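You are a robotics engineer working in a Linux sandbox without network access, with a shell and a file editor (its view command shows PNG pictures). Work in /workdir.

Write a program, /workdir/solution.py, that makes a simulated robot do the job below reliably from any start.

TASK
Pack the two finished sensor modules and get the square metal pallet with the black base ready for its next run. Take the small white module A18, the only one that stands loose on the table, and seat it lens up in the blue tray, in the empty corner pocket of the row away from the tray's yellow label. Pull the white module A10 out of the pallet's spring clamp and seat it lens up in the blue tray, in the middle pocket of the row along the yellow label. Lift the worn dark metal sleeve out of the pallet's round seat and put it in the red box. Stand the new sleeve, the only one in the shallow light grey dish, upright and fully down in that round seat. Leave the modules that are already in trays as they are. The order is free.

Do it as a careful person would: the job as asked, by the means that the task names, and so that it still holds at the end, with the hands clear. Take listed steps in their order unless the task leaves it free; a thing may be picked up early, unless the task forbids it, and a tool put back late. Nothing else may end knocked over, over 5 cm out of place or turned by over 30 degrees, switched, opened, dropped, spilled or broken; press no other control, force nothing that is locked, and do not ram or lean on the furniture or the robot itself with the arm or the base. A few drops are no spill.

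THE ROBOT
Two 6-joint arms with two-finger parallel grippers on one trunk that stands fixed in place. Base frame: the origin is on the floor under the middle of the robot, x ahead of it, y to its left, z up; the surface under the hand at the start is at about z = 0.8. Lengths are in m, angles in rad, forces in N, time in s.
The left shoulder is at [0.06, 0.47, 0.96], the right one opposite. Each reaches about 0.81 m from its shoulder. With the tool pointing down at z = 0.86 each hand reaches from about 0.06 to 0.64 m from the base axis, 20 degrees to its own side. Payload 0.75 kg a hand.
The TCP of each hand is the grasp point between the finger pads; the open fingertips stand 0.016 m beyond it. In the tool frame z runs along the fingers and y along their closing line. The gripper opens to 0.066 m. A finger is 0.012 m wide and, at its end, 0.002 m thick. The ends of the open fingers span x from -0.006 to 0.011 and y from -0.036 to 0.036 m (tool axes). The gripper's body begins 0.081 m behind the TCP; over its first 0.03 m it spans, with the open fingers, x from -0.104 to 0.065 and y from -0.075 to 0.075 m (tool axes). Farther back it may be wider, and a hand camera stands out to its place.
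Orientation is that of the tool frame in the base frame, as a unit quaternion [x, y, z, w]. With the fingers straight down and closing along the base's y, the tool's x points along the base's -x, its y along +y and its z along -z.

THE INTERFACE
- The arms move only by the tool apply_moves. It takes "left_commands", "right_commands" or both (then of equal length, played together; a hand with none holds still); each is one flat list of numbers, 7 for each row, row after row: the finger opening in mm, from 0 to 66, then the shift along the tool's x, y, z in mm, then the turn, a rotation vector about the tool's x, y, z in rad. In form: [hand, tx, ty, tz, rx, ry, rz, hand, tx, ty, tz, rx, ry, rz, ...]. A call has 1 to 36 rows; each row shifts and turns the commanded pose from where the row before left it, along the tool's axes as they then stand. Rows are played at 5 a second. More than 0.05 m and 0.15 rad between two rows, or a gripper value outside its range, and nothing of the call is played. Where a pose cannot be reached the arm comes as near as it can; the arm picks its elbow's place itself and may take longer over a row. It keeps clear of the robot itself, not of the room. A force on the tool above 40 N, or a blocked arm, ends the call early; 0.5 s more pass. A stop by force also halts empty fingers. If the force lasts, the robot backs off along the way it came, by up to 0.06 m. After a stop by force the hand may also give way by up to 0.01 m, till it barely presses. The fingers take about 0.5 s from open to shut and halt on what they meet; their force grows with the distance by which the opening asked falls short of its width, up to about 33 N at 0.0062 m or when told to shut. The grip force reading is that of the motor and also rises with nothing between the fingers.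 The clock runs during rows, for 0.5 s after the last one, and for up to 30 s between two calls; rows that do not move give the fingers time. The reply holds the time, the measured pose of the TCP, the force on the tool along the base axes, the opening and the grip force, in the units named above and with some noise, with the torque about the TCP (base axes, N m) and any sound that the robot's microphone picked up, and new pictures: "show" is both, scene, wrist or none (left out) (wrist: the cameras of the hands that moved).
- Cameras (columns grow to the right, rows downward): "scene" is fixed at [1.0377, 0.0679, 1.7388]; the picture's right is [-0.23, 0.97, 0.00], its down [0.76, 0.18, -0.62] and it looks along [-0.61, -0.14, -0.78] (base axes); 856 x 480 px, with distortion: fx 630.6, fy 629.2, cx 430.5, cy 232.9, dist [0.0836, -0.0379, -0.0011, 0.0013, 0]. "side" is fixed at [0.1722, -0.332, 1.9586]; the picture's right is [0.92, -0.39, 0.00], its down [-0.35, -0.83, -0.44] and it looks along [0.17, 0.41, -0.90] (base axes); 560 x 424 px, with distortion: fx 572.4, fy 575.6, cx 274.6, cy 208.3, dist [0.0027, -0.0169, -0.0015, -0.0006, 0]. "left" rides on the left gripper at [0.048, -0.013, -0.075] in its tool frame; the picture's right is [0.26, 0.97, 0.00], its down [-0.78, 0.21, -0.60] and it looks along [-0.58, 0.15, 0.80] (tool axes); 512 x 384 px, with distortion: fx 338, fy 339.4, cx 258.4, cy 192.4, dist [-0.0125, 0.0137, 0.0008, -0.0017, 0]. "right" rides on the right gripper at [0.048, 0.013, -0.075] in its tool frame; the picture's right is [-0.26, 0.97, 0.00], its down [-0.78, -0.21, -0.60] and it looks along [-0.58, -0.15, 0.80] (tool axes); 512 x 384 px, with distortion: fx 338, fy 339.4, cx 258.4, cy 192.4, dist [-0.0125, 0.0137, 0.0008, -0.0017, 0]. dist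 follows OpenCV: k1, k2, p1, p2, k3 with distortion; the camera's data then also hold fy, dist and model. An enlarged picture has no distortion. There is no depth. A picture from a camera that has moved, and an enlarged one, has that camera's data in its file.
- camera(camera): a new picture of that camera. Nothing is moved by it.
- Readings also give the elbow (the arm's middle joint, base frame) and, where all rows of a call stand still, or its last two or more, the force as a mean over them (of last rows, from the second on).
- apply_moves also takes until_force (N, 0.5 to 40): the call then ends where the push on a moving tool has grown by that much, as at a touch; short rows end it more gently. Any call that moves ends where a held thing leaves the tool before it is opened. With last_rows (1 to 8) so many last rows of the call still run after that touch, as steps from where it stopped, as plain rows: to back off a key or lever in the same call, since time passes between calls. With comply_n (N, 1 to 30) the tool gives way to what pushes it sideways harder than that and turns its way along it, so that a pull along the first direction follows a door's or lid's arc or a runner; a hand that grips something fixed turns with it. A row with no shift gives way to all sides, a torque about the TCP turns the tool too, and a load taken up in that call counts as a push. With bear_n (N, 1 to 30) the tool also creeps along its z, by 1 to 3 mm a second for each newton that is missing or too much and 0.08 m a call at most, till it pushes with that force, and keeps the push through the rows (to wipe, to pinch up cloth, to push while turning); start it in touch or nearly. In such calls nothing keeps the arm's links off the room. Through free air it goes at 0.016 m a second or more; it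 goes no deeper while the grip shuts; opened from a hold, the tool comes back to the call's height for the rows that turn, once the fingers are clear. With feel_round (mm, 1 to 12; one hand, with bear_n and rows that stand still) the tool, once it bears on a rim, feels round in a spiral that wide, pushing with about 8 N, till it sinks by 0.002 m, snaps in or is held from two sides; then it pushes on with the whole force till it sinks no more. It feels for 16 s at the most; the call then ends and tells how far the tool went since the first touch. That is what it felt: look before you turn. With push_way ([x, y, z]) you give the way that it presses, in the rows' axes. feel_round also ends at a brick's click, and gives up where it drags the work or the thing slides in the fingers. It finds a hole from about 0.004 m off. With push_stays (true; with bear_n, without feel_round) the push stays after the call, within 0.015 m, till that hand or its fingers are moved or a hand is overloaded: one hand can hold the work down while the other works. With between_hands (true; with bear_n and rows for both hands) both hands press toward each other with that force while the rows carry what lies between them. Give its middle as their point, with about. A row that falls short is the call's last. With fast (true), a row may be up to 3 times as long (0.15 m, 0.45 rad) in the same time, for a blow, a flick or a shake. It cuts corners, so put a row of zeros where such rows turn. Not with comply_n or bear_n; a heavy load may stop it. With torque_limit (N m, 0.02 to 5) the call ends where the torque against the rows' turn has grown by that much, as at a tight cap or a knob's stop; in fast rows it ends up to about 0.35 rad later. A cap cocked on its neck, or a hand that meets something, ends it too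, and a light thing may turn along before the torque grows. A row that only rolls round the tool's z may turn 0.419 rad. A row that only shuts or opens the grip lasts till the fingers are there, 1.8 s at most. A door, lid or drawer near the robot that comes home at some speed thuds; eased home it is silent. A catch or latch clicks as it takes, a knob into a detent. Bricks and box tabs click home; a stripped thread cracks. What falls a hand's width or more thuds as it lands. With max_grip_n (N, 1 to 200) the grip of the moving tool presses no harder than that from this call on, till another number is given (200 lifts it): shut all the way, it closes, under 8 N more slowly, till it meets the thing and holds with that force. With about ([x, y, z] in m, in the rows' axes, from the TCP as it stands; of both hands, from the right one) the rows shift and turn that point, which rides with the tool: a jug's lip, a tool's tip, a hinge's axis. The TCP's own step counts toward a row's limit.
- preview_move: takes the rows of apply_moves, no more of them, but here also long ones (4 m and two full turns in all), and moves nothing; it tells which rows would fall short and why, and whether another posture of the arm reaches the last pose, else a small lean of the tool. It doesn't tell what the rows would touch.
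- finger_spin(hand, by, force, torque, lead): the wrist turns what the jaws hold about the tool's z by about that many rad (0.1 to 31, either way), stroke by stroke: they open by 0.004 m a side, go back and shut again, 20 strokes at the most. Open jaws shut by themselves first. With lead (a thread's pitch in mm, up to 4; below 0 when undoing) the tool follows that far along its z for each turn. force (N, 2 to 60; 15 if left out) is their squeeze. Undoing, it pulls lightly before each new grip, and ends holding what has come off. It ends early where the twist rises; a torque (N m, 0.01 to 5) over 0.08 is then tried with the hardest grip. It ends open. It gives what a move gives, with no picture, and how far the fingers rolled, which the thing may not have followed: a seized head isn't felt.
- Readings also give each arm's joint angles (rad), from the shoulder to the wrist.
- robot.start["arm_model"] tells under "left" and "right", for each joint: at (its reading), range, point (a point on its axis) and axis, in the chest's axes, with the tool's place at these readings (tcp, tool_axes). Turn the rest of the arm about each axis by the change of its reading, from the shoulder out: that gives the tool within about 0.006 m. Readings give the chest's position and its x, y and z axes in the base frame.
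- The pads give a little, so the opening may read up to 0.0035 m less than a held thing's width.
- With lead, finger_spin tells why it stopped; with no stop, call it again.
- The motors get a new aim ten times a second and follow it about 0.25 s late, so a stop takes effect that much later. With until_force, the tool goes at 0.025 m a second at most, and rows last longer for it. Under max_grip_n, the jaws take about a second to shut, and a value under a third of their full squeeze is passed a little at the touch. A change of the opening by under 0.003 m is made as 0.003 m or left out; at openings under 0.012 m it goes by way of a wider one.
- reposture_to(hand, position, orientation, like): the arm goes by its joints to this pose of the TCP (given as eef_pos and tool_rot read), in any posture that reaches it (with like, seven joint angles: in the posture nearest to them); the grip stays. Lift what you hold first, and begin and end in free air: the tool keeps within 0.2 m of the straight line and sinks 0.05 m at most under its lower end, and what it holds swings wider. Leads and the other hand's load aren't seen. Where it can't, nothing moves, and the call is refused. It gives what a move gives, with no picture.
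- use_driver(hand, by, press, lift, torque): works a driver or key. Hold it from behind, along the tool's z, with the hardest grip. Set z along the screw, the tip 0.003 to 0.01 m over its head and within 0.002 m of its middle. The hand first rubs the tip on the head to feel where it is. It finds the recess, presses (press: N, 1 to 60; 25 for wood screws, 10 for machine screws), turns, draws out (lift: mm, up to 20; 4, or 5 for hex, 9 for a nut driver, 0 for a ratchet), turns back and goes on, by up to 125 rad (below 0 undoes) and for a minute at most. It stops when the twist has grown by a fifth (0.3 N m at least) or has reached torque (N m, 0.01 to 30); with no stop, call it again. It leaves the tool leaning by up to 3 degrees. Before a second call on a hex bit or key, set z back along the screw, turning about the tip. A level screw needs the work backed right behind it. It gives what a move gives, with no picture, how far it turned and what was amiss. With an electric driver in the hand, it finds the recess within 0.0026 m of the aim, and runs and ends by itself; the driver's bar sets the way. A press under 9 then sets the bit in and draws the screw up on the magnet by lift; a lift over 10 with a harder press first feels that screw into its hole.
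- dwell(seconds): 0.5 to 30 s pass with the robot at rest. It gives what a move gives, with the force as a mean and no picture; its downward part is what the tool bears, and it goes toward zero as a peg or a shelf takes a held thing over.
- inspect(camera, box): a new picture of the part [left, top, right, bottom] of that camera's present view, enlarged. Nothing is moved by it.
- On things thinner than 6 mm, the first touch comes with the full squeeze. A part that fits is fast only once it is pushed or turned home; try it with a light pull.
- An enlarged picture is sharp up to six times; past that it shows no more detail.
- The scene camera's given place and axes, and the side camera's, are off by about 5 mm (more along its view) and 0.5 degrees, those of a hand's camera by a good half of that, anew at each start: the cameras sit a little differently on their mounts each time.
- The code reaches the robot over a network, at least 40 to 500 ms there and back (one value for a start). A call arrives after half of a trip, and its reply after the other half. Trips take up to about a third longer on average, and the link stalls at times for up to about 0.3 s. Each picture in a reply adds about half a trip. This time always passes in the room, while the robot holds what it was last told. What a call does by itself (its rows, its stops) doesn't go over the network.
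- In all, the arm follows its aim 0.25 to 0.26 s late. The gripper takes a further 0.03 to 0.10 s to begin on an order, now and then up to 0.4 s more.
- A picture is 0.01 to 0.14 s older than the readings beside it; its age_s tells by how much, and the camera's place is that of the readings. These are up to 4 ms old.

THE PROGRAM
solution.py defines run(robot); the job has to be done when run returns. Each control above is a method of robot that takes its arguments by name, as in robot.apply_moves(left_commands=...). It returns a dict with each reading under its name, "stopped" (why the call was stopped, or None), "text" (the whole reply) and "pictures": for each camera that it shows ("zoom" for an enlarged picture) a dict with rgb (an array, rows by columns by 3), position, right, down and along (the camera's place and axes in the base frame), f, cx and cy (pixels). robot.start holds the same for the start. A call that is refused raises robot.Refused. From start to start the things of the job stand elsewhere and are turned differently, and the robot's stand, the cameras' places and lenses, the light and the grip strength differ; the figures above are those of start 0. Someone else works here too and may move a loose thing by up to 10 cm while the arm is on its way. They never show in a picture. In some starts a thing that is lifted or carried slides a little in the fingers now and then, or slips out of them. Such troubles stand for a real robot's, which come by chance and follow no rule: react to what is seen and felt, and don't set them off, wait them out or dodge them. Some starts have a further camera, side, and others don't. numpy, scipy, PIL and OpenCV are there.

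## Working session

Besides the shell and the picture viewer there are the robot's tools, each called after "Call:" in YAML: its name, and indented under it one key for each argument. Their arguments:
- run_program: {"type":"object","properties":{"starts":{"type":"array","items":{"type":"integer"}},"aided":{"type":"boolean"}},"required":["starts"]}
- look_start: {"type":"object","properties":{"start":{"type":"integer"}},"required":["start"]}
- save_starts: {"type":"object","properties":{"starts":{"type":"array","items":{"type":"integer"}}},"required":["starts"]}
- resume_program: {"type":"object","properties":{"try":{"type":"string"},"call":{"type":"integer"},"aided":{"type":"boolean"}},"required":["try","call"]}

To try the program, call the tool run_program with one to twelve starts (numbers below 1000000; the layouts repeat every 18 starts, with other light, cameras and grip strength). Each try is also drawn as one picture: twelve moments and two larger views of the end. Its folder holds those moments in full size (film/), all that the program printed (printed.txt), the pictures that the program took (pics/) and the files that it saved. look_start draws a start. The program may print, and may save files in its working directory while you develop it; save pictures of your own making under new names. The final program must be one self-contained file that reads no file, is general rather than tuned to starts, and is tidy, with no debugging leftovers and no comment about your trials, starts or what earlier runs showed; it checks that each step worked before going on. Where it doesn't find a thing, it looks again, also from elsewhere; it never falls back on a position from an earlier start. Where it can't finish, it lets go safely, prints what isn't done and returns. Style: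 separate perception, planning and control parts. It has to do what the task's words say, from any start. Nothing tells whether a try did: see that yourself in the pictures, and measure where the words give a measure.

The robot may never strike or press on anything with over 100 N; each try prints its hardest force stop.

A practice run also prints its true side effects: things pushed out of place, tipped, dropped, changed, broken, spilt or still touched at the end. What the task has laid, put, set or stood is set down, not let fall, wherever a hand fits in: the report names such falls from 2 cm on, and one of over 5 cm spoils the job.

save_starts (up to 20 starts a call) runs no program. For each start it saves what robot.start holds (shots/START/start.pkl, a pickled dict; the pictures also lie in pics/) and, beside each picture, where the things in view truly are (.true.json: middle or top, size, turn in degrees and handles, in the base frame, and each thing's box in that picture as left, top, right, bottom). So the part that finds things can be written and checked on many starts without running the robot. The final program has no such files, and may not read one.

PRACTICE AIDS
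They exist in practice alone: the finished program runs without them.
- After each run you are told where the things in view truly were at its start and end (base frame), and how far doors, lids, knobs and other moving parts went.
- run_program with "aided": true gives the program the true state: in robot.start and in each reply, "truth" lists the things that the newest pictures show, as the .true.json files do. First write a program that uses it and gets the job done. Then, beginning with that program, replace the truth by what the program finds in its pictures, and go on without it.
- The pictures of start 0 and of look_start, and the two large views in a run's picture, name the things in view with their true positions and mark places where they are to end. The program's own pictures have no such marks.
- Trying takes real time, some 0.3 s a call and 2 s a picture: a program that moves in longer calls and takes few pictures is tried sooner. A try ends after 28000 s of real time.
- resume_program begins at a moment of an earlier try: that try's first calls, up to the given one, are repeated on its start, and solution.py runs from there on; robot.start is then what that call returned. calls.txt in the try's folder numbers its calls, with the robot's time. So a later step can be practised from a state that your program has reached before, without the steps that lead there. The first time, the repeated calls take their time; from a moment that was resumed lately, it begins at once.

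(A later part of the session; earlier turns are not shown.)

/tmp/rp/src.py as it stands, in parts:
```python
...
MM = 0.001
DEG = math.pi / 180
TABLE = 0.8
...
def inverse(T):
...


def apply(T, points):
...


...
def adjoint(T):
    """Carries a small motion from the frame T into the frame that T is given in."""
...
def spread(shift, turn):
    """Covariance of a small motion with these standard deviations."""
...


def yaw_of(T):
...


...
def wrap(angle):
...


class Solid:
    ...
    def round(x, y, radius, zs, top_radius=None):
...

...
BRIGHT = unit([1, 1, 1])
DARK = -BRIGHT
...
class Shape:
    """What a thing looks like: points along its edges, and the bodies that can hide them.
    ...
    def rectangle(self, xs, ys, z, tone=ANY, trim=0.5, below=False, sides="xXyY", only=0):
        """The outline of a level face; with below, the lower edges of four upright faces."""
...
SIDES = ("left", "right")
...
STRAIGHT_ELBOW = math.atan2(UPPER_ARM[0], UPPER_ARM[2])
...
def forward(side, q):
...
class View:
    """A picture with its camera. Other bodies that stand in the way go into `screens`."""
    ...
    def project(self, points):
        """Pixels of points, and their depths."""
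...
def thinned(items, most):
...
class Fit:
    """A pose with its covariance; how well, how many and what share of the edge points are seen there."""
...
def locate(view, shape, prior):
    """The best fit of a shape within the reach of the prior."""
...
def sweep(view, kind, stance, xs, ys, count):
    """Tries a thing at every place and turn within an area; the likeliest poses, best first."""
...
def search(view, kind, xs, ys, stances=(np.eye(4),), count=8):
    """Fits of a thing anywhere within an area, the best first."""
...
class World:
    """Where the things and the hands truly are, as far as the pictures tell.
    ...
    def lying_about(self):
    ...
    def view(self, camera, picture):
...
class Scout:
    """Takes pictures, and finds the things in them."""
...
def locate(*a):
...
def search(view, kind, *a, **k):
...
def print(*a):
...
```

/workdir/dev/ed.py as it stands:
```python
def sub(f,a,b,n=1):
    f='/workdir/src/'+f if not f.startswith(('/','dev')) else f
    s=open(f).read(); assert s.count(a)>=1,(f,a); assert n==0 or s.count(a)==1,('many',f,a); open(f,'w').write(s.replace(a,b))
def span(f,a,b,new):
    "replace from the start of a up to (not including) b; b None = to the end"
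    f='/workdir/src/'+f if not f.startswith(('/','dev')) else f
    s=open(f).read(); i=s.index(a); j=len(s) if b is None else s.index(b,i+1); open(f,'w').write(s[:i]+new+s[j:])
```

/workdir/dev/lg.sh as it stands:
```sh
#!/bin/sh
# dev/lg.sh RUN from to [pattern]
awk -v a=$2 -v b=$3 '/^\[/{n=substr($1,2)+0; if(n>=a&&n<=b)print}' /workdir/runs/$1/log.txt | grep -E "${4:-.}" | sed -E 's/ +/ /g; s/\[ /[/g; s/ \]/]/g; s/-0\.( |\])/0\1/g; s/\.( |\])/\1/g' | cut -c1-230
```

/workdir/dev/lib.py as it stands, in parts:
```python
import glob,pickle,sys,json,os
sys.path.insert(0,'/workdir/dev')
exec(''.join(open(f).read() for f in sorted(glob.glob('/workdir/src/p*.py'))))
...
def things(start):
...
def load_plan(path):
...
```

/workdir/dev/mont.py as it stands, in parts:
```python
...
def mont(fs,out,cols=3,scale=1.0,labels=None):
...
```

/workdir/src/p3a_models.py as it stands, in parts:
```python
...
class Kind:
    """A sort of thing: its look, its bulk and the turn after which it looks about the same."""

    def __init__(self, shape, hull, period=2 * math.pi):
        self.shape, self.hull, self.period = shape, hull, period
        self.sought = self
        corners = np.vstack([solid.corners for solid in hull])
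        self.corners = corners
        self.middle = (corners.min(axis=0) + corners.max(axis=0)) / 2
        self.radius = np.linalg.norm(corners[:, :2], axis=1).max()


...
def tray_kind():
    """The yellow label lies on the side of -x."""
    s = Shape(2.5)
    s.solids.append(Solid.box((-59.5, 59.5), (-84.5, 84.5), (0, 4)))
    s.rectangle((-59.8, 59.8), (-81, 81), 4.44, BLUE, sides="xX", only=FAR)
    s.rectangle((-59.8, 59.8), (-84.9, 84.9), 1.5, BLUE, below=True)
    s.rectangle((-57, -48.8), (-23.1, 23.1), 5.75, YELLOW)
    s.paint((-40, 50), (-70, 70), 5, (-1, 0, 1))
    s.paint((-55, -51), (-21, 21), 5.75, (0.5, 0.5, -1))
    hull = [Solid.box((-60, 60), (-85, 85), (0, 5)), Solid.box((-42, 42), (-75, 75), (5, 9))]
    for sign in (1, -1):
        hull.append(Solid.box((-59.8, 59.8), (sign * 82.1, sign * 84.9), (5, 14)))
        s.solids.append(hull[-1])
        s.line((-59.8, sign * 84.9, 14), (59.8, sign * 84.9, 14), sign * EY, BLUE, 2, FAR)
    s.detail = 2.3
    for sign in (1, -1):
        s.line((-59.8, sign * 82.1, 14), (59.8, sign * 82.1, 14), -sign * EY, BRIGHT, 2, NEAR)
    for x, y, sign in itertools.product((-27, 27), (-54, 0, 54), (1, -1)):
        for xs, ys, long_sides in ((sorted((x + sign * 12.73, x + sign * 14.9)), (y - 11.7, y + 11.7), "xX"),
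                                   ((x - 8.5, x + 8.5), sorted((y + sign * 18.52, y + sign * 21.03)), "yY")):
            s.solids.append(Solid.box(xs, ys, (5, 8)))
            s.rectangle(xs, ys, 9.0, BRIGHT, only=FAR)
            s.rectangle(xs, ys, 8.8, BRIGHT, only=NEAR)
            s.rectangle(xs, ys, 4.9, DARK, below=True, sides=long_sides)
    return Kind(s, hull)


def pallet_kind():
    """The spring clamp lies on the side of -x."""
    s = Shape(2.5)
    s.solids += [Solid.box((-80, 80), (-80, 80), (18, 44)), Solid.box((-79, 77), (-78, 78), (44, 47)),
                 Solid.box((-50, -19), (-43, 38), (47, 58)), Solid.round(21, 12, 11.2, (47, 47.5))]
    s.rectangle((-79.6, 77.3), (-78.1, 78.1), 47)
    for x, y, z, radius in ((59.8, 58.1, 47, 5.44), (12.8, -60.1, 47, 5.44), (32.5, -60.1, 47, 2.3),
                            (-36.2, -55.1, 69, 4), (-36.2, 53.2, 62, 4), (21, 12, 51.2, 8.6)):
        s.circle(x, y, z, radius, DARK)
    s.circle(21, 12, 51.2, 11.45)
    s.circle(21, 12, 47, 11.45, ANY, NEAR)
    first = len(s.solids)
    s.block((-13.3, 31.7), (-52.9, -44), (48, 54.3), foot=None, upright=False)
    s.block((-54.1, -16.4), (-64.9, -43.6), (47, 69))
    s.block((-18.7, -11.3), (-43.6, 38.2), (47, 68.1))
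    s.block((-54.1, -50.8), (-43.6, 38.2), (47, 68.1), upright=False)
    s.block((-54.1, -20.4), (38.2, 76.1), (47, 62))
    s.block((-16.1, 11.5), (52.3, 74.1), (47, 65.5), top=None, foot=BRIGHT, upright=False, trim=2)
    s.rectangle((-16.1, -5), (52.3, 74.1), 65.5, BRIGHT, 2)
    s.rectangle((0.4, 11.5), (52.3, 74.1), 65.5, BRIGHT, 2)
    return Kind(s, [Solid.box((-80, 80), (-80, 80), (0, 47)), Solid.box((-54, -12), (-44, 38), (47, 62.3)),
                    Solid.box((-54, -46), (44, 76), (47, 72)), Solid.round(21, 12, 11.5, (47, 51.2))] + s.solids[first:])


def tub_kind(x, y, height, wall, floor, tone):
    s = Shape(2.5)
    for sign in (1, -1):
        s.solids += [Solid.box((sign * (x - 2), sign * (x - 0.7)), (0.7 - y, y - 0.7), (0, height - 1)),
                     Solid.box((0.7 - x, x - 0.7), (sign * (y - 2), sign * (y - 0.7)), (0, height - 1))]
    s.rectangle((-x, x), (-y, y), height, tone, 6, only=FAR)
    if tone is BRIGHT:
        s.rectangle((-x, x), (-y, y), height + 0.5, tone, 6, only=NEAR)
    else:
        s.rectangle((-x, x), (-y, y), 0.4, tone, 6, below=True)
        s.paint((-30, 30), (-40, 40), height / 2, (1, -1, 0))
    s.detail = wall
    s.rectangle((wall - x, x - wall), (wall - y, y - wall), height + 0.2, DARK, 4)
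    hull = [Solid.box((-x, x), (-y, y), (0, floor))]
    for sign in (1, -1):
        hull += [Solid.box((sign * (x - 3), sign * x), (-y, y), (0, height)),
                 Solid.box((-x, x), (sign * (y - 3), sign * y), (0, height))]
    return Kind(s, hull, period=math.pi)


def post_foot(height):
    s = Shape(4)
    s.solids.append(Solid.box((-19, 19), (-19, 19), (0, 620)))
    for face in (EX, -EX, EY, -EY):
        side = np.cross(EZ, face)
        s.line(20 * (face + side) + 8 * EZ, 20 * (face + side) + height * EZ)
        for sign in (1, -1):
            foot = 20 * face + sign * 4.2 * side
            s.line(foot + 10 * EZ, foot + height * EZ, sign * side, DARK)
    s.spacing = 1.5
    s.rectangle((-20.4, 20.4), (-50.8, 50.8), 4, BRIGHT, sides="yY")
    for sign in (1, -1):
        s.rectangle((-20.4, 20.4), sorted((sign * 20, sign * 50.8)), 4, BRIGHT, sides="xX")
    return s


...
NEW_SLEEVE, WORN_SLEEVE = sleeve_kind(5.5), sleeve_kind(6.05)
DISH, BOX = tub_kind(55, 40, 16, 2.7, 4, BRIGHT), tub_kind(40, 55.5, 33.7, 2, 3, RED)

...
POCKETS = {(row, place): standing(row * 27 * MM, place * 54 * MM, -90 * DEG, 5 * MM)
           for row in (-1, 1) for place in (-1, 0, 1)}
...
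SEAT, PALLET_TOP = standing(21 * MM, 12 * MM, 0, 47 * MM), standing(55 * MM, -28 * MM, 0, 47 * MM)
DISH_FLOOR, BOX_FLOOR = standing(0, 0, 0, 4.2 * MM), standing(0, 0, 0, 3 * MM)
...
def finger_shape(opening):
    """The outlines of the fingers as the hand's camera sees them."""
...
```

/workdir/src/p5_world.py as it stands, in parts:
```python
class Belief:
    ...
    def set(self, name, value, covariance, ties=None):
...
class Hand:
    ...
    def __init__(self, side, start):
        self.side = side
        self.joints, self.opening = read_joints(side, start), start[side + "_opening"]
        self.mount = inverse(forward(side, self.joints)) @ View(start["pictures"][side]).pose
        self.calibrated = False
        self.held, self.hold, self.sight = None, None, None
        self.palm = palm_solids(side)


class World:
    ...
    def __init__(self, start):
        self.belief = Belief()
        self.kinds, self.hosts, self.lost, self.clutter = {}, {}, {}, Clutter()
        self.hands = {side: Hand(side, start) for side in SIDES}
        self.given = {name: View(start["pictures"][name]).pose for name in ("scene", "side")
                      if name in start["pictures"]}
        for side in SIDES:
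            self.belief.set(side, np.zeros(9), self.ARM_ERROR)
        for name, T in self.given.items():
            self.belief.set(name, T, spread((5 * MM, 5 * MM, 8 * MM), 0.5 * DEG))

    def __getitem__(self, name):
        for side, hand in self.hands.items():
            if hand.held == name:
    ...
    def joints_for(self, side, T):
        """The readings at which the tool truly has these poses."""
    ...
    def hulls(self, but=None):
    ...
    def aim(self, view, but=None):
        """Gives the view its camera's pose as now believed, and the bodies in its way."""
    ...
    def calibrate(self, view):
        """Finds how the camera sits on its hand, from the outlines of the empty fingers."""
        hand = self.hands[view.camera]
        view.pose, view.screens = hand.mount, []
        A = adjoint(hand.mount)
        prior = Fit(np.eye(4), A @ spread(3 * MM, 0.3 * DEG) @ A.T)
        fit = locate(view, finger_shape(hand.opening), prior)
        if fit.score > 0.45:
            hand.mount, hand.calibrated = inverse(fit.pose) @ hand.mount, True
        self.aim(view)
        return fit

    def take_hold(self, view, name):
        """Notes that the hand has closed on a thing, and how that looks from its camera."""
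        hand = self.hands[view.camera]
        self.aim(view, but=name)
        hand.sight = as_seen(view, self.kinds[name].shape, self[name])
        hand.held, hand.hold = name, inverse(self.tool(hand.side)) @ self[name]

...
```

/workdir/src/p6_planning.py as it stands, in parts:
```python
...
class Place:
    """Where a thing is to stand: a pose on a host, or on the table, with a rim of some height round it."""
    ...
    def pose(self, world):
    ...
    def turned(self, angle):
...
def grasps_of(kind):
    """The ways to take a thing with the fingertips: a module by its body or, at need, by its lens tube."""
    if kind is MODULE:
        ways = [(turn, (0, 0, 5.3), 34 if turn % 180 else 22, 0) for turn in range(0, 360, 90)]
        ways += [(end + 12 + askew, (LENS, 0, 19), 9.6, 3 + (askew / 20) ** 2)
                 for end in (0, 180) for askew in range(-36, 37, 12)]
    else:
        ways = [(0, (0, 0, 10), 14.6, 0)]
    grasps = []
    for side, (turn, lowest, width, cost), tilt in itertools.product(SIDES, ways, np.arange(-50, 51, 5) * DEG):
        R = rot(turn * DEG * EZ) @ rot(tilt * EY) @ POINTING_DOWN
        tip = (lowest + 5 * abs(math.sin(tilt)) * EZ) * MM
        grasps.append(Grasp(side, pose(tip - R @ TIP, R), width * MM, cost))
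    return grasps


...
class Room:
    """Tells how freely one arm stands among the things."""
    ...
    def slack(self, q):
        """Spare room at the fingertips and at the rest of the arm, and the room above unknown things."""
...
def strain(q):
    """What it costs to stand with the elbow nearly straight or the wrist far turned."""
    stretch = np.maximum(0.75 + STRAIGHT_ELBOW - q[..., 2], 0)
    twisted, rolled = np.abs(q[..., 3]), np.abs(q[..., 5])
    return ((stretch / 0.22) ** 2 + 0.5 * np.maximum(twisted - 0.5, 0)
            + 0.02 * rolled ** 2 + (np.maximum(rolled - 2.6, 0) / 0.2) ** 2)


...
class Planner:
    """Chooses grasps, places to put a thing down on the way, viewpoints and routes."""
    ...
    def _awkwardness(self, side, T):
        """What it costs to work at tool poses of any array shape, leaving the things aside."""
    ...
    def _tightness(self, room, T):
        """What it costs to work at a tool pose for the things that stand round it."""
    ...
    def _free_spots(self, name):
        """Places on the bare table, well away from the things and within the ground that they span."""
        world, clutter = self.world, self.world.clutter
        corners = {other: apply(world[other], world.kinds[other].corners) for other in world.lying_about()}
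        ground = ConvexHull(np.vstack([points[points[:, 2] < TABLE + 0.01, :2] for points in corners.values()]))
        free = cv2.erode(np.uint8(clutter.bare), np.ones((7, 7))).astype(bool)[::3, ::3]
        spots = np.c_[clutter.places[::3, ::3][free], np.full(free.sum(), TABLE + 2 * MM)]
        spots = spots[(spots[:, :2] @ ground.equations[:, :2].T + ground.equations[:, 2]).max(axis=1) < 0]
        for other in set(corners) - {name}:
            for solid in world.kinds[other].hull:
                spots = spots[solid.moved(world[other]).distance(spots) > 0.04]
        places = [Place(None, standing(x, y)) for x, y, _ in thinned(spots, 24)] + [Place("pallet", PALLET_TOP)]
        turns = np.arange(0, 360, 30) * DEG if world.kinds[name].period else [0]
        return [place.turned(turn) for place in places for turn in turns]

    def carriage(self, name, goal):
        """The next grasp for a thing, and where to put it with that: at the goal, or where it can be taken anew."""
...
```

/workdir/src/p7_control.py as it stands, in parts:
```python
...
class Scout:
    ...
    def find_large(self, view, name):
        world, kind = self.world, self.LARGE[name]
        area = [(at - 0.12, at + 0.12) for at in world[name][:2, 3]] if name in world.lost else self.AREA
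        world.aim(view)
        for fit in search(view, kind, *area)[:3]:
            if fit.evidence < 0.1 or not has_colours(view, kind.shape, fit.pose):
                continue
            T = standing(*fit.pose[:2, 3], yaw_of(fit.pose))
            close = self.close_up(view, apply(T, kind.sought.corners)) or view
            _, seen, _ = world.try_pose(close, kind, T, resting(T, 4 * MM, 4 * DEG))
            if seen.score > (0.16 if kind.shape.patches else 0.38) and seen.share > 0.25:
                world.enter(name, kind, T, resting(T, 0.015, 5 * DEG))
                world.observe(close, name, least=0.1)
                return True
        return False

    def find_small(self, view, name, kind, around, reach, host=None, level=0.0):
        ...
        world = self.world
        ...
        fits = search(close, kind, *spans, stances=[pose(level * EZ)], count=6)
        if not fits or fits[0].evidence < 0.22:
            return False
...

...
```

```bash
cd /workdir && ls shots | tr '\n' ' '; cat > dev/d1.py <<'EOF'
from lib import *
ims=[];nm=[]
for s in range(18):
    st=pickle.load(open(f'/workdir/shots/{s}/start.pkl','rb')); v=View(st['pictures']['scene']); T=things(s)['dish']
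    u,w=v.project(T[:3,3])[0].astype(int); im=np.pad(v.rgb[...,::-1],((70,70),(70,70),(0,0)))
    ims.append(im[w+10:w+125,u:u+140].copy()); nm.append(str(s))
mont(ims,'/workdir/v/a.png',6,2.0,nm)
EOF
cd dev; python3 d1.py
```

```text
0 1 10 11 12 13 14 15 16 17 2 3 4 5 6 7 8 9 
```

View /workdir/v/a.png

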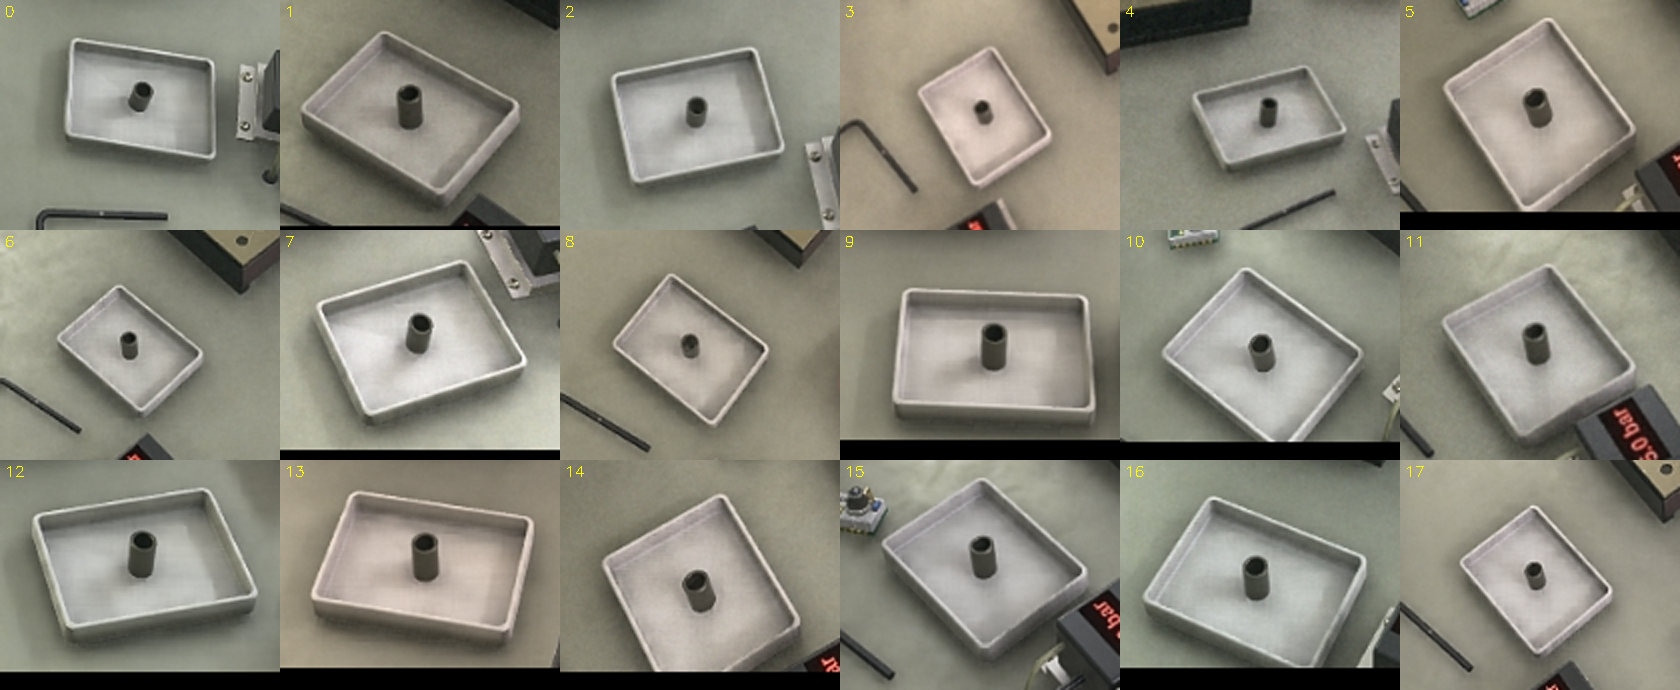

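```bash
cd /workdir && cat > /tmp/e.py <<'EOF'
import sys; sys.path.insert(0,'/workdir/dev')
from ed import *
sub('p3a_models.py','''def post_foot(height):''','''def dish_kind():
    """From afar its thin rim shows as a bright line, which is wider than the rim itself."""
    kind, line = tub_kind(55, 40, 16, 2.7, 4, BRIGHT), Shape(2.5)
    for grown, tone in ((1.5, BRIGHT), (-4.2, DARK)):
        line.rectangle((-55 - grown, 55 + grown), (-40 - grown, 40 + grown), 16, tone, 6)
    kind.sought = Kind(line, kind.hull, kind.period)
    return kind


def post_foot(height):''')
sub('p3a_models.py','''DISH, BOX = tub_kind(55, 40, 16, 2.7, 4, BRIGHT), tub_kind''','''DISH, BOX = dish_kind(), tub_kind''')
EOF
python3 /tmp/e.py; cat > dev/d2.py <<'EOF'
from lib import *
import time
for s in range(18):
    st=pickle.load(open(f'/workdir/shots/{s}/start.pkl','rb')); T=things(s)['dish']; o=[]
    for cam in ('scene','side'):
        if cam not in st['pictures']: continue
        w=World(st); v=w.view(cam,st['pictures'][cam])
        S=sweep(v,DISH.sought,np.eye(4),*Scout.AREA,8)
        F=search(v,DISH,*Scout.AREA)
        ok=lambda P:np.linalg.norm(P[:2,3]-T[:2,3])<0.025 and abs(wrap(2*(yaw_of(P)-yaw_of(T))))<0.3
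        o.append('%s sweep %s fit %s'%(cam,[i for i,P in enumerate(S) if ok(P)][:1],' '.join('%.2f%s'%(f.evidence,'*'*int(ok(f.pose))) for f in F[:4])))
    print(s,' | '.join(o))
EOF
cd dev; python3 d2.py
```

```text
0 scene sweep [0] fit 0.67* 0.36 0.26 0.10 | side sweep [0] fit 0.48* 0.32 0.23 0.12
1 scene sweep [0] fit 0.72* 0.21 0.16 0.12 | side sweep [0] fit 0.67* 0.49 0.49 0.48
2 scene sweep [0] fit 0.75* 0.70 0.57 0.44 | side sweep [0] fit 0.68 0.61* 0.44 0.32
3 scene sweep [0] fit 0.68* 0.49 0.47 0.41 | side sweep [] fit 0.41 0.41 0.19 0.18
4 scene sweep [0] fit 0.60* 0.47 0.32 0.31 | side sweep [1] fit 0.37* 0.23 0.08 0.03
5 scene sweep [1] fit 0.69* 0.40 0.33 0.25 | side sweep [0] fit 0.51* 0.23 0.20 0.17
6 scene sweep [0] fit 0.65* 0.44 0.41 0.38 | side sweep [0] fit 0.76* 0.46 0.27 0.25
7 scene sweep [0] fit 0.72* 0.24 0.24 0.24 | side sweep [1] fit 0.75* 0.30 0.29 0.28
8 scene sweep [0] fit 0.75* 0.46 0.44 0.39 | side sweep [0] fit 0.44* 0.44 0.22 0.21
9 scene sweep [0] fit 0.47* 0.14 0.12 0.08 | side sweep [1] fit 0.57* 0.34 0.28 0.22
10 scene sweep [1] fit 0.70* 0.36 0.25 0.00 | side sweep [0] fit 0.77* 0.48 0.48 0.20
11 scene sweep [0] fit 0.58* 0.37 0.36 0.33 | side sweep [2] fit 0.62* 0.39 0.36 0.35
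12 scene sweep [0] fit 0.64* 0.35 0.22 0.15 | side sweep [0] fit 0.69* 0.38 0.02 0.00
13 scene sweep [0] fit 0.68* 0.25 0.08 0.00 | side sweep [0] fit 0.70* 0.07 0.06 0.04
14 scene sweep [0] fit 0.64 0.49* 0.34 0.27 | side sweep [0] fit 0.59* 0.45 0.22 0.20
15 scene sweep [1] fit 0.61* 0.39 0.36 0.36 | side sweep [0] fit 0.70* 0.45 0.45 0.32
16 scene sweep [0] fit 0.42* 0.16 0.03 0.00 | side sweep [1] fit 0.60* 0.43 0.24 0.20
17 scene sweep [0] fit 0.70* 0.54 0.47 0.46 | side sweep [1] fit 0.40* 0.28 0.14 0.00
```

```bash
cd /workdir && cat > /tmp/e.py <<'EOF'
import sys; sys.path.insert(0,'/workdir/dev')
from ed import *
sub('p7_control.py','''search(view, kind, *area)[:3]:''','''search(view, kind, *area)[:4]:''')
sub('p7_control.py','''if seen.score > (0.16 if kind.shape.patches else 0.38) and seen.share > 0.25:''','''if seen.evidence > kind.proof:''')
sub('p3a_models.py','''    """A sort of thing: its look, its bulk and the turn after which it looks about the same."""

    def __init__(self, shape, hull, period=2 * math.pi):
        self.shape, self.hull, self.period = shape, hull, period
''','''    """A sort of thing: its look, its bulk and the turn after which it looks about the same.

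    `proof` is the evidence that a close look must give before it counts as found.
    """

    def __init__(self, shape, hull, period=2 * math.pi, proof=0.25):
        self.shape, self.hull, self.period, self.proof = shape, hull, period, proof
''')
sub('p3a_models.py','''    kind.sought = Kind(line, kind.hull, kind.period)
''','''    kind.sought, kind.proof = Kind(line, kind.hull, kind.period), 0.48
''')
sub('p3a_models.py','''    return Kind(s, hull, period=math.pi)''','''    return Kind(s, hull, math.pi, proof=0.16)''')
sub('p3a_models.py','''    return Kind(s, hull)''','''    return Kind(s, hull, proof=0.16)''')
sub('p3a_models.py','''(47, 51.2))] + s.solids[first:])''','''(47, 51.2))] + s.solids[first:], proof=0.33)''')
sub('p7_control.py','''fits[0].evidence < 0.22:''','''fits[0].evidence < kind.proof:''')
sub('p5_world.py','''        self.mount = inverse(forward(side, self.joints)) @ View(start["pictures"][side]).pose
        self.calibrated = False
''','''        self.mount = self.given_mount = inverse(forward(side, self.joints)) @ View(start["pictures"][side]).pose
        self.mount_score = 0.2
''')
span('p5_world.py','''        view.pose, view.screens = hand.mount, []''','''    def take_hold''','''        view.pose, view.screens = hand.given_mount, []
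        A = adjoint(view.pose)
        fit = locate(view, finger_shape(hand.opening), Fit(np.eye(4), A @ spread(3 * MM, 0.3 * DEG) @ A.T))
        if fit.score > hand.mount_score:
            hand.mount, hand.mount_score = inverse(fit.pose) @ view.pose, fit.score
        self.aim(view)
        return fit

''')
sub('p5_world.py','''            self.belief.set(name, T, spread((5 * MM, 5 * MM, 8 * MM), 0.5 * DEG))
''','''            self.belief.set(name, T, spread((5 * MM, 5 * MM, 8 * MM), 0.5 * DEG))
        for side in SIDES:
            self.calibrate(View(start["pictures"][side], side))
''')
sub('p6_planning.py','(0, 0, 5.3)','(0, 0, 5.7)')
sub('p6_planning.py','''    stretch = np.maximum(0.75 + STRAIGHT_ELBOW - q[..., 2], 0)''','''    stretch = np.maximum(0.8 + STRAIGHT_ELBOW - q[..., 2], 0)''')
sub('p6_planning.py','(stretch / 0.22) ** 2','(stretch / 0.18) ** 2')
EOF
python3 /tmp/e.py; grep -h -E "try sc" runs/01[23]_start*/log.txt | awk '{print $(NF-4), $(NF-2), $NF}' | sort | awk '{printf "%s/%s ", $1,$3}' | fold -w 200 | head -8
python3 - <<'EOF'
import pickle
for run in ('013_start7','011_start3'):
  R=pickle.load(open(f'/workdir/runs/{run}/rec.pkl','rb')); last=None
  for n,(nm,kw,r) in enumerate(R):
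    for t in r.get('truth',[]):
        if t['name']=='sleeve dish':
            if t['centre']!=last: print(run,n,t['centre'])
            last=t['centre']
EOF
cat > dev/pl3.py <<'EOF'
from lib import *
import time
w=load_plan(sys.argv[1]); name=sys.argv[2]; p=Planner(w)
goal={'A18':Place("tray", POCKETS[1,-1], 4 * MM, 1.5 * MM),'A10':Place("tray", POCKETS[-1, 0], 4 * MM, 1.5 * MM),'new':Place("pallet", SEAT, 4.2 * MM, 1.3 * MM),'worn':Place("box", BOX_FLOOR, leeway=12 * MM)}[name]
sp=p._free_spots(name); print(len(sp),sorted({tuple((s.pose(w)[:2,3]*1000).round().astype(int).tolist()) for s in sp}))
h=next((h for h in w.hands.values() if h.held==name),None)
if h:
    T=np.array([s.pose(w)@inverse(h.hold) for s in sp]); a=p._awkwardness(h.side,T); print('finite',np.isfinite(a).sum())
    room=Room(w,h.side,h.opening+p.SPREAD,w.hulls(name),name,0.3)
    for t in T[np.isfinite(a)][:4]: print(np.array(room.slack(w.joints_for(h.side,t)))*1000)
t=time.time(); g,pl=p.carriage(name,goal); print(g.side,g.width,math.degrees(math.asin(g.pose[2,0])),pl.host,pl.pose(w)[:3,3],time.time()-t)
EOF
cd dev; python3 pl3.py ../runs/013_start7/plan086.pkl A18 2>&1 | tail -12 | cut -c1-300
```

```text
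0.02/1.00 0.02/1.00 0.06/1.00 0.06/1.00 0.06/1.00 0.07/1.00 0.08/1.00 0.11/1.00 0.11/1.00 0.15/1.00 0.16/0.98 0.16/1.00 0.20/0.74 0.20/1.00 0.28/0.37 0.38/1.00 0.39/1.00 0.43/1.00 0.43/1.00 0.44/1.00 
0.44/1.00 0.45/1.00 0.45/1.00 0.45/1.00 0.45/1.00 0.46/0.97 0.47/1.00 0.49/1.00 0.52/1.00 0.52/0.94 0.52/0.95 0.52/1.00 0.52/1.00 0.53/1.00 0.53/0.94 0.53/0.96 0.53/1.00 0.53/1.00 0.54/1.00 0.54/1.00 
0.54/1.00 0.55/0.48 0.55/1.00 0.55/1.00 0.55/1.00 0.56/1.00 0.56/1.00 0.57/1.00 0.57/1.00 0.58/1.00 0.58/0.59 0.58/1.00 0.58/1.00 0.59/1.00 0.59/1.00 0.61/1.00 0.62/1.00 0.62/1.00 0.62/1.00 0.62/1.00 
0.63/1.00 0.63/1.00 0.63/1.00 0.63/1.00 0.64/0.61 0.64/1.00 0.64/1.00 0.65/1.00 0.65/1.00 0.65/1.00 0.66/1.00 0.67/1.00 0.67/0.65 0.67/0.74 0.67/1.00 0.67/1.00 0.68/0.57 0.68/0.57 0.68/0.63 0.68/0.63 
0.68/1.00 0.68/1.00 0.69/0.44 0.70/0.44 0.70/0.46 0.70/1.00 0.70/1.00 0.70/0.99 0.70/1.00 0.71/0.88 0.71/1.00 0.72/0.43 0.72/1.00 0.72/1.00 0.72/1.00 0.73/0.43 0.73/0.48 0.74/0.55 0.75/0.44 0.78/0.41 
0.79/0.25 0.79/0.25 0.79/0.25 0.79/0.25 0.79/0.25 0.79/0.25 0.79/0.25 0.79/0.25 013_start7 0 [0.68, 0.185, 0.808]
011_start3 0 [0.485, 0.185, 0.808]
300 [(335, 295), (365, 265), (395, 265), (425, 265), (455, 295), (455, 325), (485, 265), (485, 295), (485, 355), (515, 265), (515, 295), (515, 325), (539, 100), (545, 265), (545, 295), (545, 325), (545, 355), (635, -35), (665, -65), (665, -35), (665, -5), (665, 55), (695, -35), (695, -5), (695, 55)]
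finite 4
[  19.336   11.302 1000.   ]
[  19.336  -16.033 1000.   ]
[  19.336  -31.43  1000.   ]
[  19.336  -28.424 1000.   ]
Traceback (most recent call last):
  File "/workdir/dev/pl3.py", line 11, in <module>
    t=time.time(); g,pl=p.carriage(name,goal); print(g.side,g.width,math.degrees(math.asin(g.pose[2,0])),pl.host,pl.pose(w)[:3,3],time.time()-t)
                        ~~~~~~~~~~^^^^^^^^^^^
  File "<string>", line 1383, in carriage
lib.Trouble: no way to bring A18 to its place
```

```bash
cd /workdir && cat > /tmp/e.py <<'EOF'
import sys; sys.path.insert(0,'/workdir/dev')
from ed import *
span('p6_planning.py','''        """Places on the bare table''','''        free = cv2.erode''','''        """Places on the bare table, well away from the things, among them or between them and the robot."""
        world, clutter = self.world, self.world.clutter
        corners = {other: apply(world[other], world.kinds[other].corners) for other in world.lying_about()}
        feet = np.vstack([points[points[:, 2] < TABLE + 0.01, :2] for points in corners.values()])
        ground = ConvexHull(np.vstack([feet, feet * (0, 1) + (0.24, 0)]))
''')
sub('p6_planning.py','thinned(spots, 24)','thinned(spots, 36)')
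EOF
python3 /tmp/e.py; cat > dev/pl4.py <<'EOF'
from lib import *
import time
w=load_plan(sys.argv[1]); name=sys.argv[2]; p=Planner(w)
goal={'A18':Place("tray", POCKETS[1,-1], 4 * MM, 1.5 * MM),'A10':Place("tray", POCKETS[-1, 0], 4 * MM, 1.5 * MM),'new':Place("pallet", SEAT, 4.2 * MM, 1.3 * MM),'worn':Place("box", BOX_FLOOR, leeway=12 * MM)}[name]
o=[]
for g in grasps_of(w.kinds[name]):
    T=w[name]@g.pose; a=float(p._awkwardness(g.side,T))
    if np.isfinite(a):
        room=Room(w,g.side,g.width+p.SPREAD,w.hulls(name),name); q=w.joints_for(g.side,T)
        t=p._tightness(room,T)
        G=[goal.turned(k).pose(w)@g.pose for k in (0,math.pi)]
        o.append((a+g.cost+min(t,99),g.side,g.width*1000,yaw_of(g.pose)/DEG,math.degrees(math.asin(g.pose[2,0])),a,t,q[2]-STRAIGHT_ELBOW,min(float(p._awkwardness(g.side,x))+p._tightness(room,x) for x in G)))
for r in sorted(o)[:10]: print('%.1f %s w%.0f yaw %.0f tilt %.0f awk %.1f tight %.1f bend %.2f goal %.1f'%r)
t=time.time(); g,pl=p.carriage(name,goal); print(g.side,g.width,math.degrees(math.asin(g.pose[2,0])),pl.host,pl.pose(w)[:3,3],time.time()-t)
EOF
cd dev; python3 pl3.py ../runs/013_start7/plan086.pkl A18 2>&1 | tail -1 | cut -c1-300; python3 pl4.py ../runs/013_start7/plan076.pkl A18; ls ../runs/013_start7/plan*; python3 pl4.py $(ls ../runs/013_start7/plan* | sed -n 3p) A10; ./lg.sh 013_start7 30 58 'PLAN|STEER|held|bend|HOLD' | cut -c1-140 | tail -32
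```

```text
right 0.0088 -44.73457807218142 None [ 0.305 -0.185  0.8  ] 1.4179763793945312
12.7 right w10 yaw -24 tilt -50 awk 6.1 tight 0.3 bend 0.61 goal 5.5
14.5 right w10 yaw -24 tilt -45 awk 8.2 tight 0.1 bend 0.45 goal 4.2
101.7 left w34 yaw 90 tilt 40 awk 2.7 tight inf bend 0.69 goal inf
101.8 left w34 yaw 90 tilt 45 awk 2.8 tight inf bend 0.81 goal inf
102.6 left w34 yaw 90 tilt 50 awk 3.6 tight inf bend 0.90 goal inf
102.7 left w34 yaw -90 tilt -40 awk 3.7 tight inf bend 0.66 goal inf
103.0 left w34 yaw -90 tilt -45 awk 4.0 tight inf bend 0.78 goal inf
103.3 left w34 yaw 90 tilt 35 awk 4.3 tight inf bend 0.54 goal inf
104.3 left w34 yaw -90 tilt -50 awk 5.3 tight inf bend 0.87 goal inf
104.7 left w34 yaw -90 tilt -35 awk 5.7 tight inf bend 0.49 goal inf
right 0.0096 -50.0 tray [ 0.52  -0.124  0.804] 1.855433464050293
../runs/013_start7/plan018.pkl
../runs/013_start7/plan026.pkl
../runs/013_start7/plan033.pkl
../runs/013_start7/plan040.pkl
../runs/013_start7/plan058.pkl
../runs/013_start7/plan076.pkl
../runs/013_start7/plan086.pkl
../runs/013_start7/plan087.pkl
../runs/013_start7/plan088.pkl
../runs/013_start7/plan103.pkl
0.1 left w34 yaw -90 tilt 0 awk 0.0 tight 0.1 bend 0.95 goal inf
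0.1 left w34 yaw -90 tilt -5 awk 0.1 tight 0.1 bend 1.05 goal inf
0.2 left w34 yaw -90 tilt -10 awk 0.1 tight 0.1 bend 1.13 goal inf
0.3 left w34 yaw 90 tilt 0 awk 0.2 tight 0.1 bend 0.98 goal inf
0.3 left w34 yaw 90 tilt 5 awk 0.3 tight 0.1 bend 1.07 goal inf
0.4 left w34 yaw -90 tilt -15 awk 0.3 tight 0.1 bend 1.21 goal inf
0.4 left w34 yaw -90 tilt 5 awk 0.3 tight 0.1 bend 0.85 goal inf
0.4 left w34 yaw 90 tilt 10 awk 0.3 tight 0.0 bend 1.16 goal inf
0.4 left w34 yaw 90 tilt -5 awk 0.4 tight 0.1 bend 0.88 goal inf
0.5 left w34 yaw 90 tilt 15 awk 0.5 tight 0.0 bend 1.23 goal inf
left 0.034 0.0 None [ 0.335 -0.005  0.8  ] 1.8840293884277344
[43] held A10 still 0.46 slid 0.58 [0.3 0.3 0 0.8 -0.6 2.9] true [-1 1 18] tilt 2
[44] bend 0.52 dq [-1 3 -10 4 2 -6] miss [-0.5 2.1 -3 -2.9 -3.2 -2.4] mm [-0.1 1.3 -0.1]
[44] held A10 still 0.47 slid 0.59 [0.2 0.3 0 0.8 -0.5 2.9] true [0 1 19] tilt 3
[45] bend 0.52 dq [-1 2 -3 -2 -2 -3] miss [1.6 -1.8 2 1.8 3.8 -3] mm [-0.4 -1.5 -0.1]
[45] held A10 still 0.48 slid 0.60 [-0.2 0.1 0.1 0.5 0.1 3] true [0 -2 19] tilt 3
[46] bend 0.52 dq [1 -2 2 2 4 -3] miss [0.8 -10.8 17.5 0.5 -7.3 1.8] mm [0.3 -1.5 -1.1]
[46] held A10 still 0.48 slid 0.60 [-0.1 0.1 0.1 0.6 0 3] true [0 -2 18] tilt 2
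[47] bend 0.52 dq [1 -10 17 1 -7 1] miss [1.5 -6.3 7.6 -4.4 1.8 3.2] mm [0.6 -1.1 -1.3]
[47] held A10 still 0.48 slid 0.60 [-0.1 0.1 0.1 0.6 -0.1 3] true [1 -2 18] tilt 3
[48] bend 0.52 dq [1 -6 8 -5 1 3] miss [-0.5 -4.9 6.6 2.5 -3.9 -0.5] mm [0 -0.3 -1]
[48] held A10 still 0.48 slid 0.60 [0.1 0.2 0.1 0.7 -0.4 3] true [0 -1 18] tilt 2
[48] STEER 6 miss [-0.2 -0.4 -1]
[49] bend 0.53 dq [0 3 15 0 -20 3] miss [0.4 6.8 2.8 -1.6 -3 3.2] mm [0.5 -0.7 5.3]
[49] held A10 still 0.44 slid 0.60 [0.1 -0.5 0.2 -0.6 -0.4 3] SLID true [0 -1 18] tilt 0
[50] bend 0.51 dq [6 19 -14 -21 11 71] miss [0.3 9.7 1.3 2.1 1.8 -0.1] mm [0.7 -1.7 7.2]
[50] held A10 still 0.61 slid 0.62 [-0.3 0.1 0 0.1 0.6 1.1] true [1 -3 18] tilt 1
[51] bend 0.50 dq [1 -2 -6 3 21 -5] miss [-0.9 5.3 -8.4 -3.7 6.6 2.7] mm [1 0.9 0.8]
[51] held A10 still 0.62 slid 0.63 [-0.1 0.1 0 0.2 0.2 1] true [1 0 20] tilt 1
[52] bend 0.51 dq [0 3 -3 -5 4 5] miss [-1.7 3.4 -4.7 2 2.1 -1.6] mm [0.5 0.7 0.7]
[52] held A10 still 0.61 slid 0.62 [-0.1 0.1 0 0.3 0.2 1] true [0 0 20] tilt 1
[53] bend 0.51 dq [-1 2 -2 1 1 0] miss [-0.6 1.6 -6.9 -3.2 3.1 2.1] mm [0.2 1.2 -1.4]
[53] held A10 still 0.61 slid 0.61 [0.3 0.3 -0.1 0.5 -0.4 0.9] true [0 1 18] tilt 1
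[54] bend 0.51 dq [-1 1 -6 -3 3 3] miss [-0.7 -0.7 -6.6 0.9 5.5 -2.3] mm [0 0.7 -2.5]
[54] held A10 still 0.58 slid 0.59 [-0.3 0.3 0 0.6 1 1] true [0 0 17] tilt 2
[55] bend 0.51 dq [0 -1 -6 0 5 -1] miss [-0.3 6.4 -15.1 -1.6 6.7 0.5] mm [-0.5 1.5 -0.9]
[55] held A10 still 0.58 slid 0.60 [-0.4 0.4 0 0.6 1.2 1] true [-1 1 18] tilt 2
[56] bend 0.51 dq [0 6 -15 -1 6 0] miss [0.1 4 15.4 -1.4 -14.3 0.8] mm [0.7 -1.1 7.4]
[56] held A10 still 0.59 slid 0.61 [-0.8 0.3 0.2 0.5 1.7 1.2] true [1 -1 27] tilt 2
[57] bend 0.51 dq [0 4 14 -2 -13 1] miss [-0.4 -2.4 -1.8 0.4 -3.6 -2.1] mm [-0.8 1.1 -2.6]
[57] held A10 still 0.58 slid 0.60 [-0.6 0.3 0.1 0.6 1.4 1.1] true [-1 1 17] tilt 3
[58] bend 0.44 dq [0 -31 -73 13 103 -23] miss [0.5 -1.3 -0.6 0.8 -0.1 5] mm [-0.5 -0.1 -1.1]
[58] PLAN A10 left w 9 tilt -29 to tray [467 -70 804.3] yaw -90
```

```bash
cd /workdir; ls; wc src/*.py dev/*.py; cat build.sh
```

```text
build.sh
dev
pics
runs
shots
solution.py
src
start0
tab.py
v
   131    508   3950 src/p1_geometry.py
    98    586   4428 src/p2_shape.py
   212   1460  10229 src/p3a_models.py
    66    426   2985 src/p3b_kinematics.py
   390   2488  20382 src/p4_perception.py
   277   1449  12862 src/p5_world.py
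   338   2178  17580 src/p6_planning.py
   225   1326  11606 src/p7_control.py
   233   1014  10376 src/p8_job.py
    10     45    533 dev/an1.py
    53    195   2866 dev/ba.py
    81    215   4326 dev/base.py
     7     37    417 dev/crop.py
     7     17    365 dev/d1.py
    12     50    648 dev/d2.py
     7     23    335 dev/dump.py
    25     58   1403 dev/e1.py
    23     52   1234 dev/e2.py
    23     47   1144 dev/e3.py
    21     45   1108 dev/e4.py
    14     28    608 dev/e5.py
     7     51    489 dev/ed.py
    13     42    772 dev/g1.py
    29     98   1508 dev/g2.py
    18     75    911 dev/g3.py
    27    118   1464 dev/g4.py
    22     69   1157 dev/g5.py
   213    949   7869 dev/hooks.py
    18     44    821 dev/kin0.py
    43    111   2465 dev/lib.py
    28     97   2547 dev/m1.py
    39    112   2352 dev/m2.py
     9     19    513 dev/m3.py
    86    221   6378 dev/m4.py
    34    124   2118 dev/m5.py
    35    133   2122 dev/m6.py
    28     77   1444 dev/m7.py
    14     59    825 dev/mont.py
     8     35    470 dev/pic.py
    40    127   2533 dev/pl1.py
    15     48    885 dev/pl2.py
    11     67    909 dev/pl3.py
    14     80   1063 dev/pl4.py
    16     67   1077 dev/plot.py
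    18     70   1008 dev/reach.py
    20     75   1066 dev/replay.py
    18     85   1117 dev/s1.py
    24     48   1239 dev/s2.py
    20     93   1536 dev/s3.py
    28     62   1764 dev/t1.py
    19     68   1259 dev/t2.py
    22     86   1208 dev/t3.py
    13     40    762 dev/t4.py
    20     67   1401 dev/x1.py
     9     46    497 dev/x1a.py
    16     57    853 dev/x1b.py
    17     57    885 dev/x1c.py
    17     64    981 dev/x1d.py
  3281  15988 167653 total
#!/bin/sh
# ./build.sh -> final solution.py ; ./build.sh dev -> with logging hooks
cd /workdir
if [ "$1" = dev ]; then cat src/p*.py dev/hooks.py > solution.py; else cat src/p*.py > solution.py; fi
python3 -c "import ast;ast.parse(open('solution.py').read())"
```

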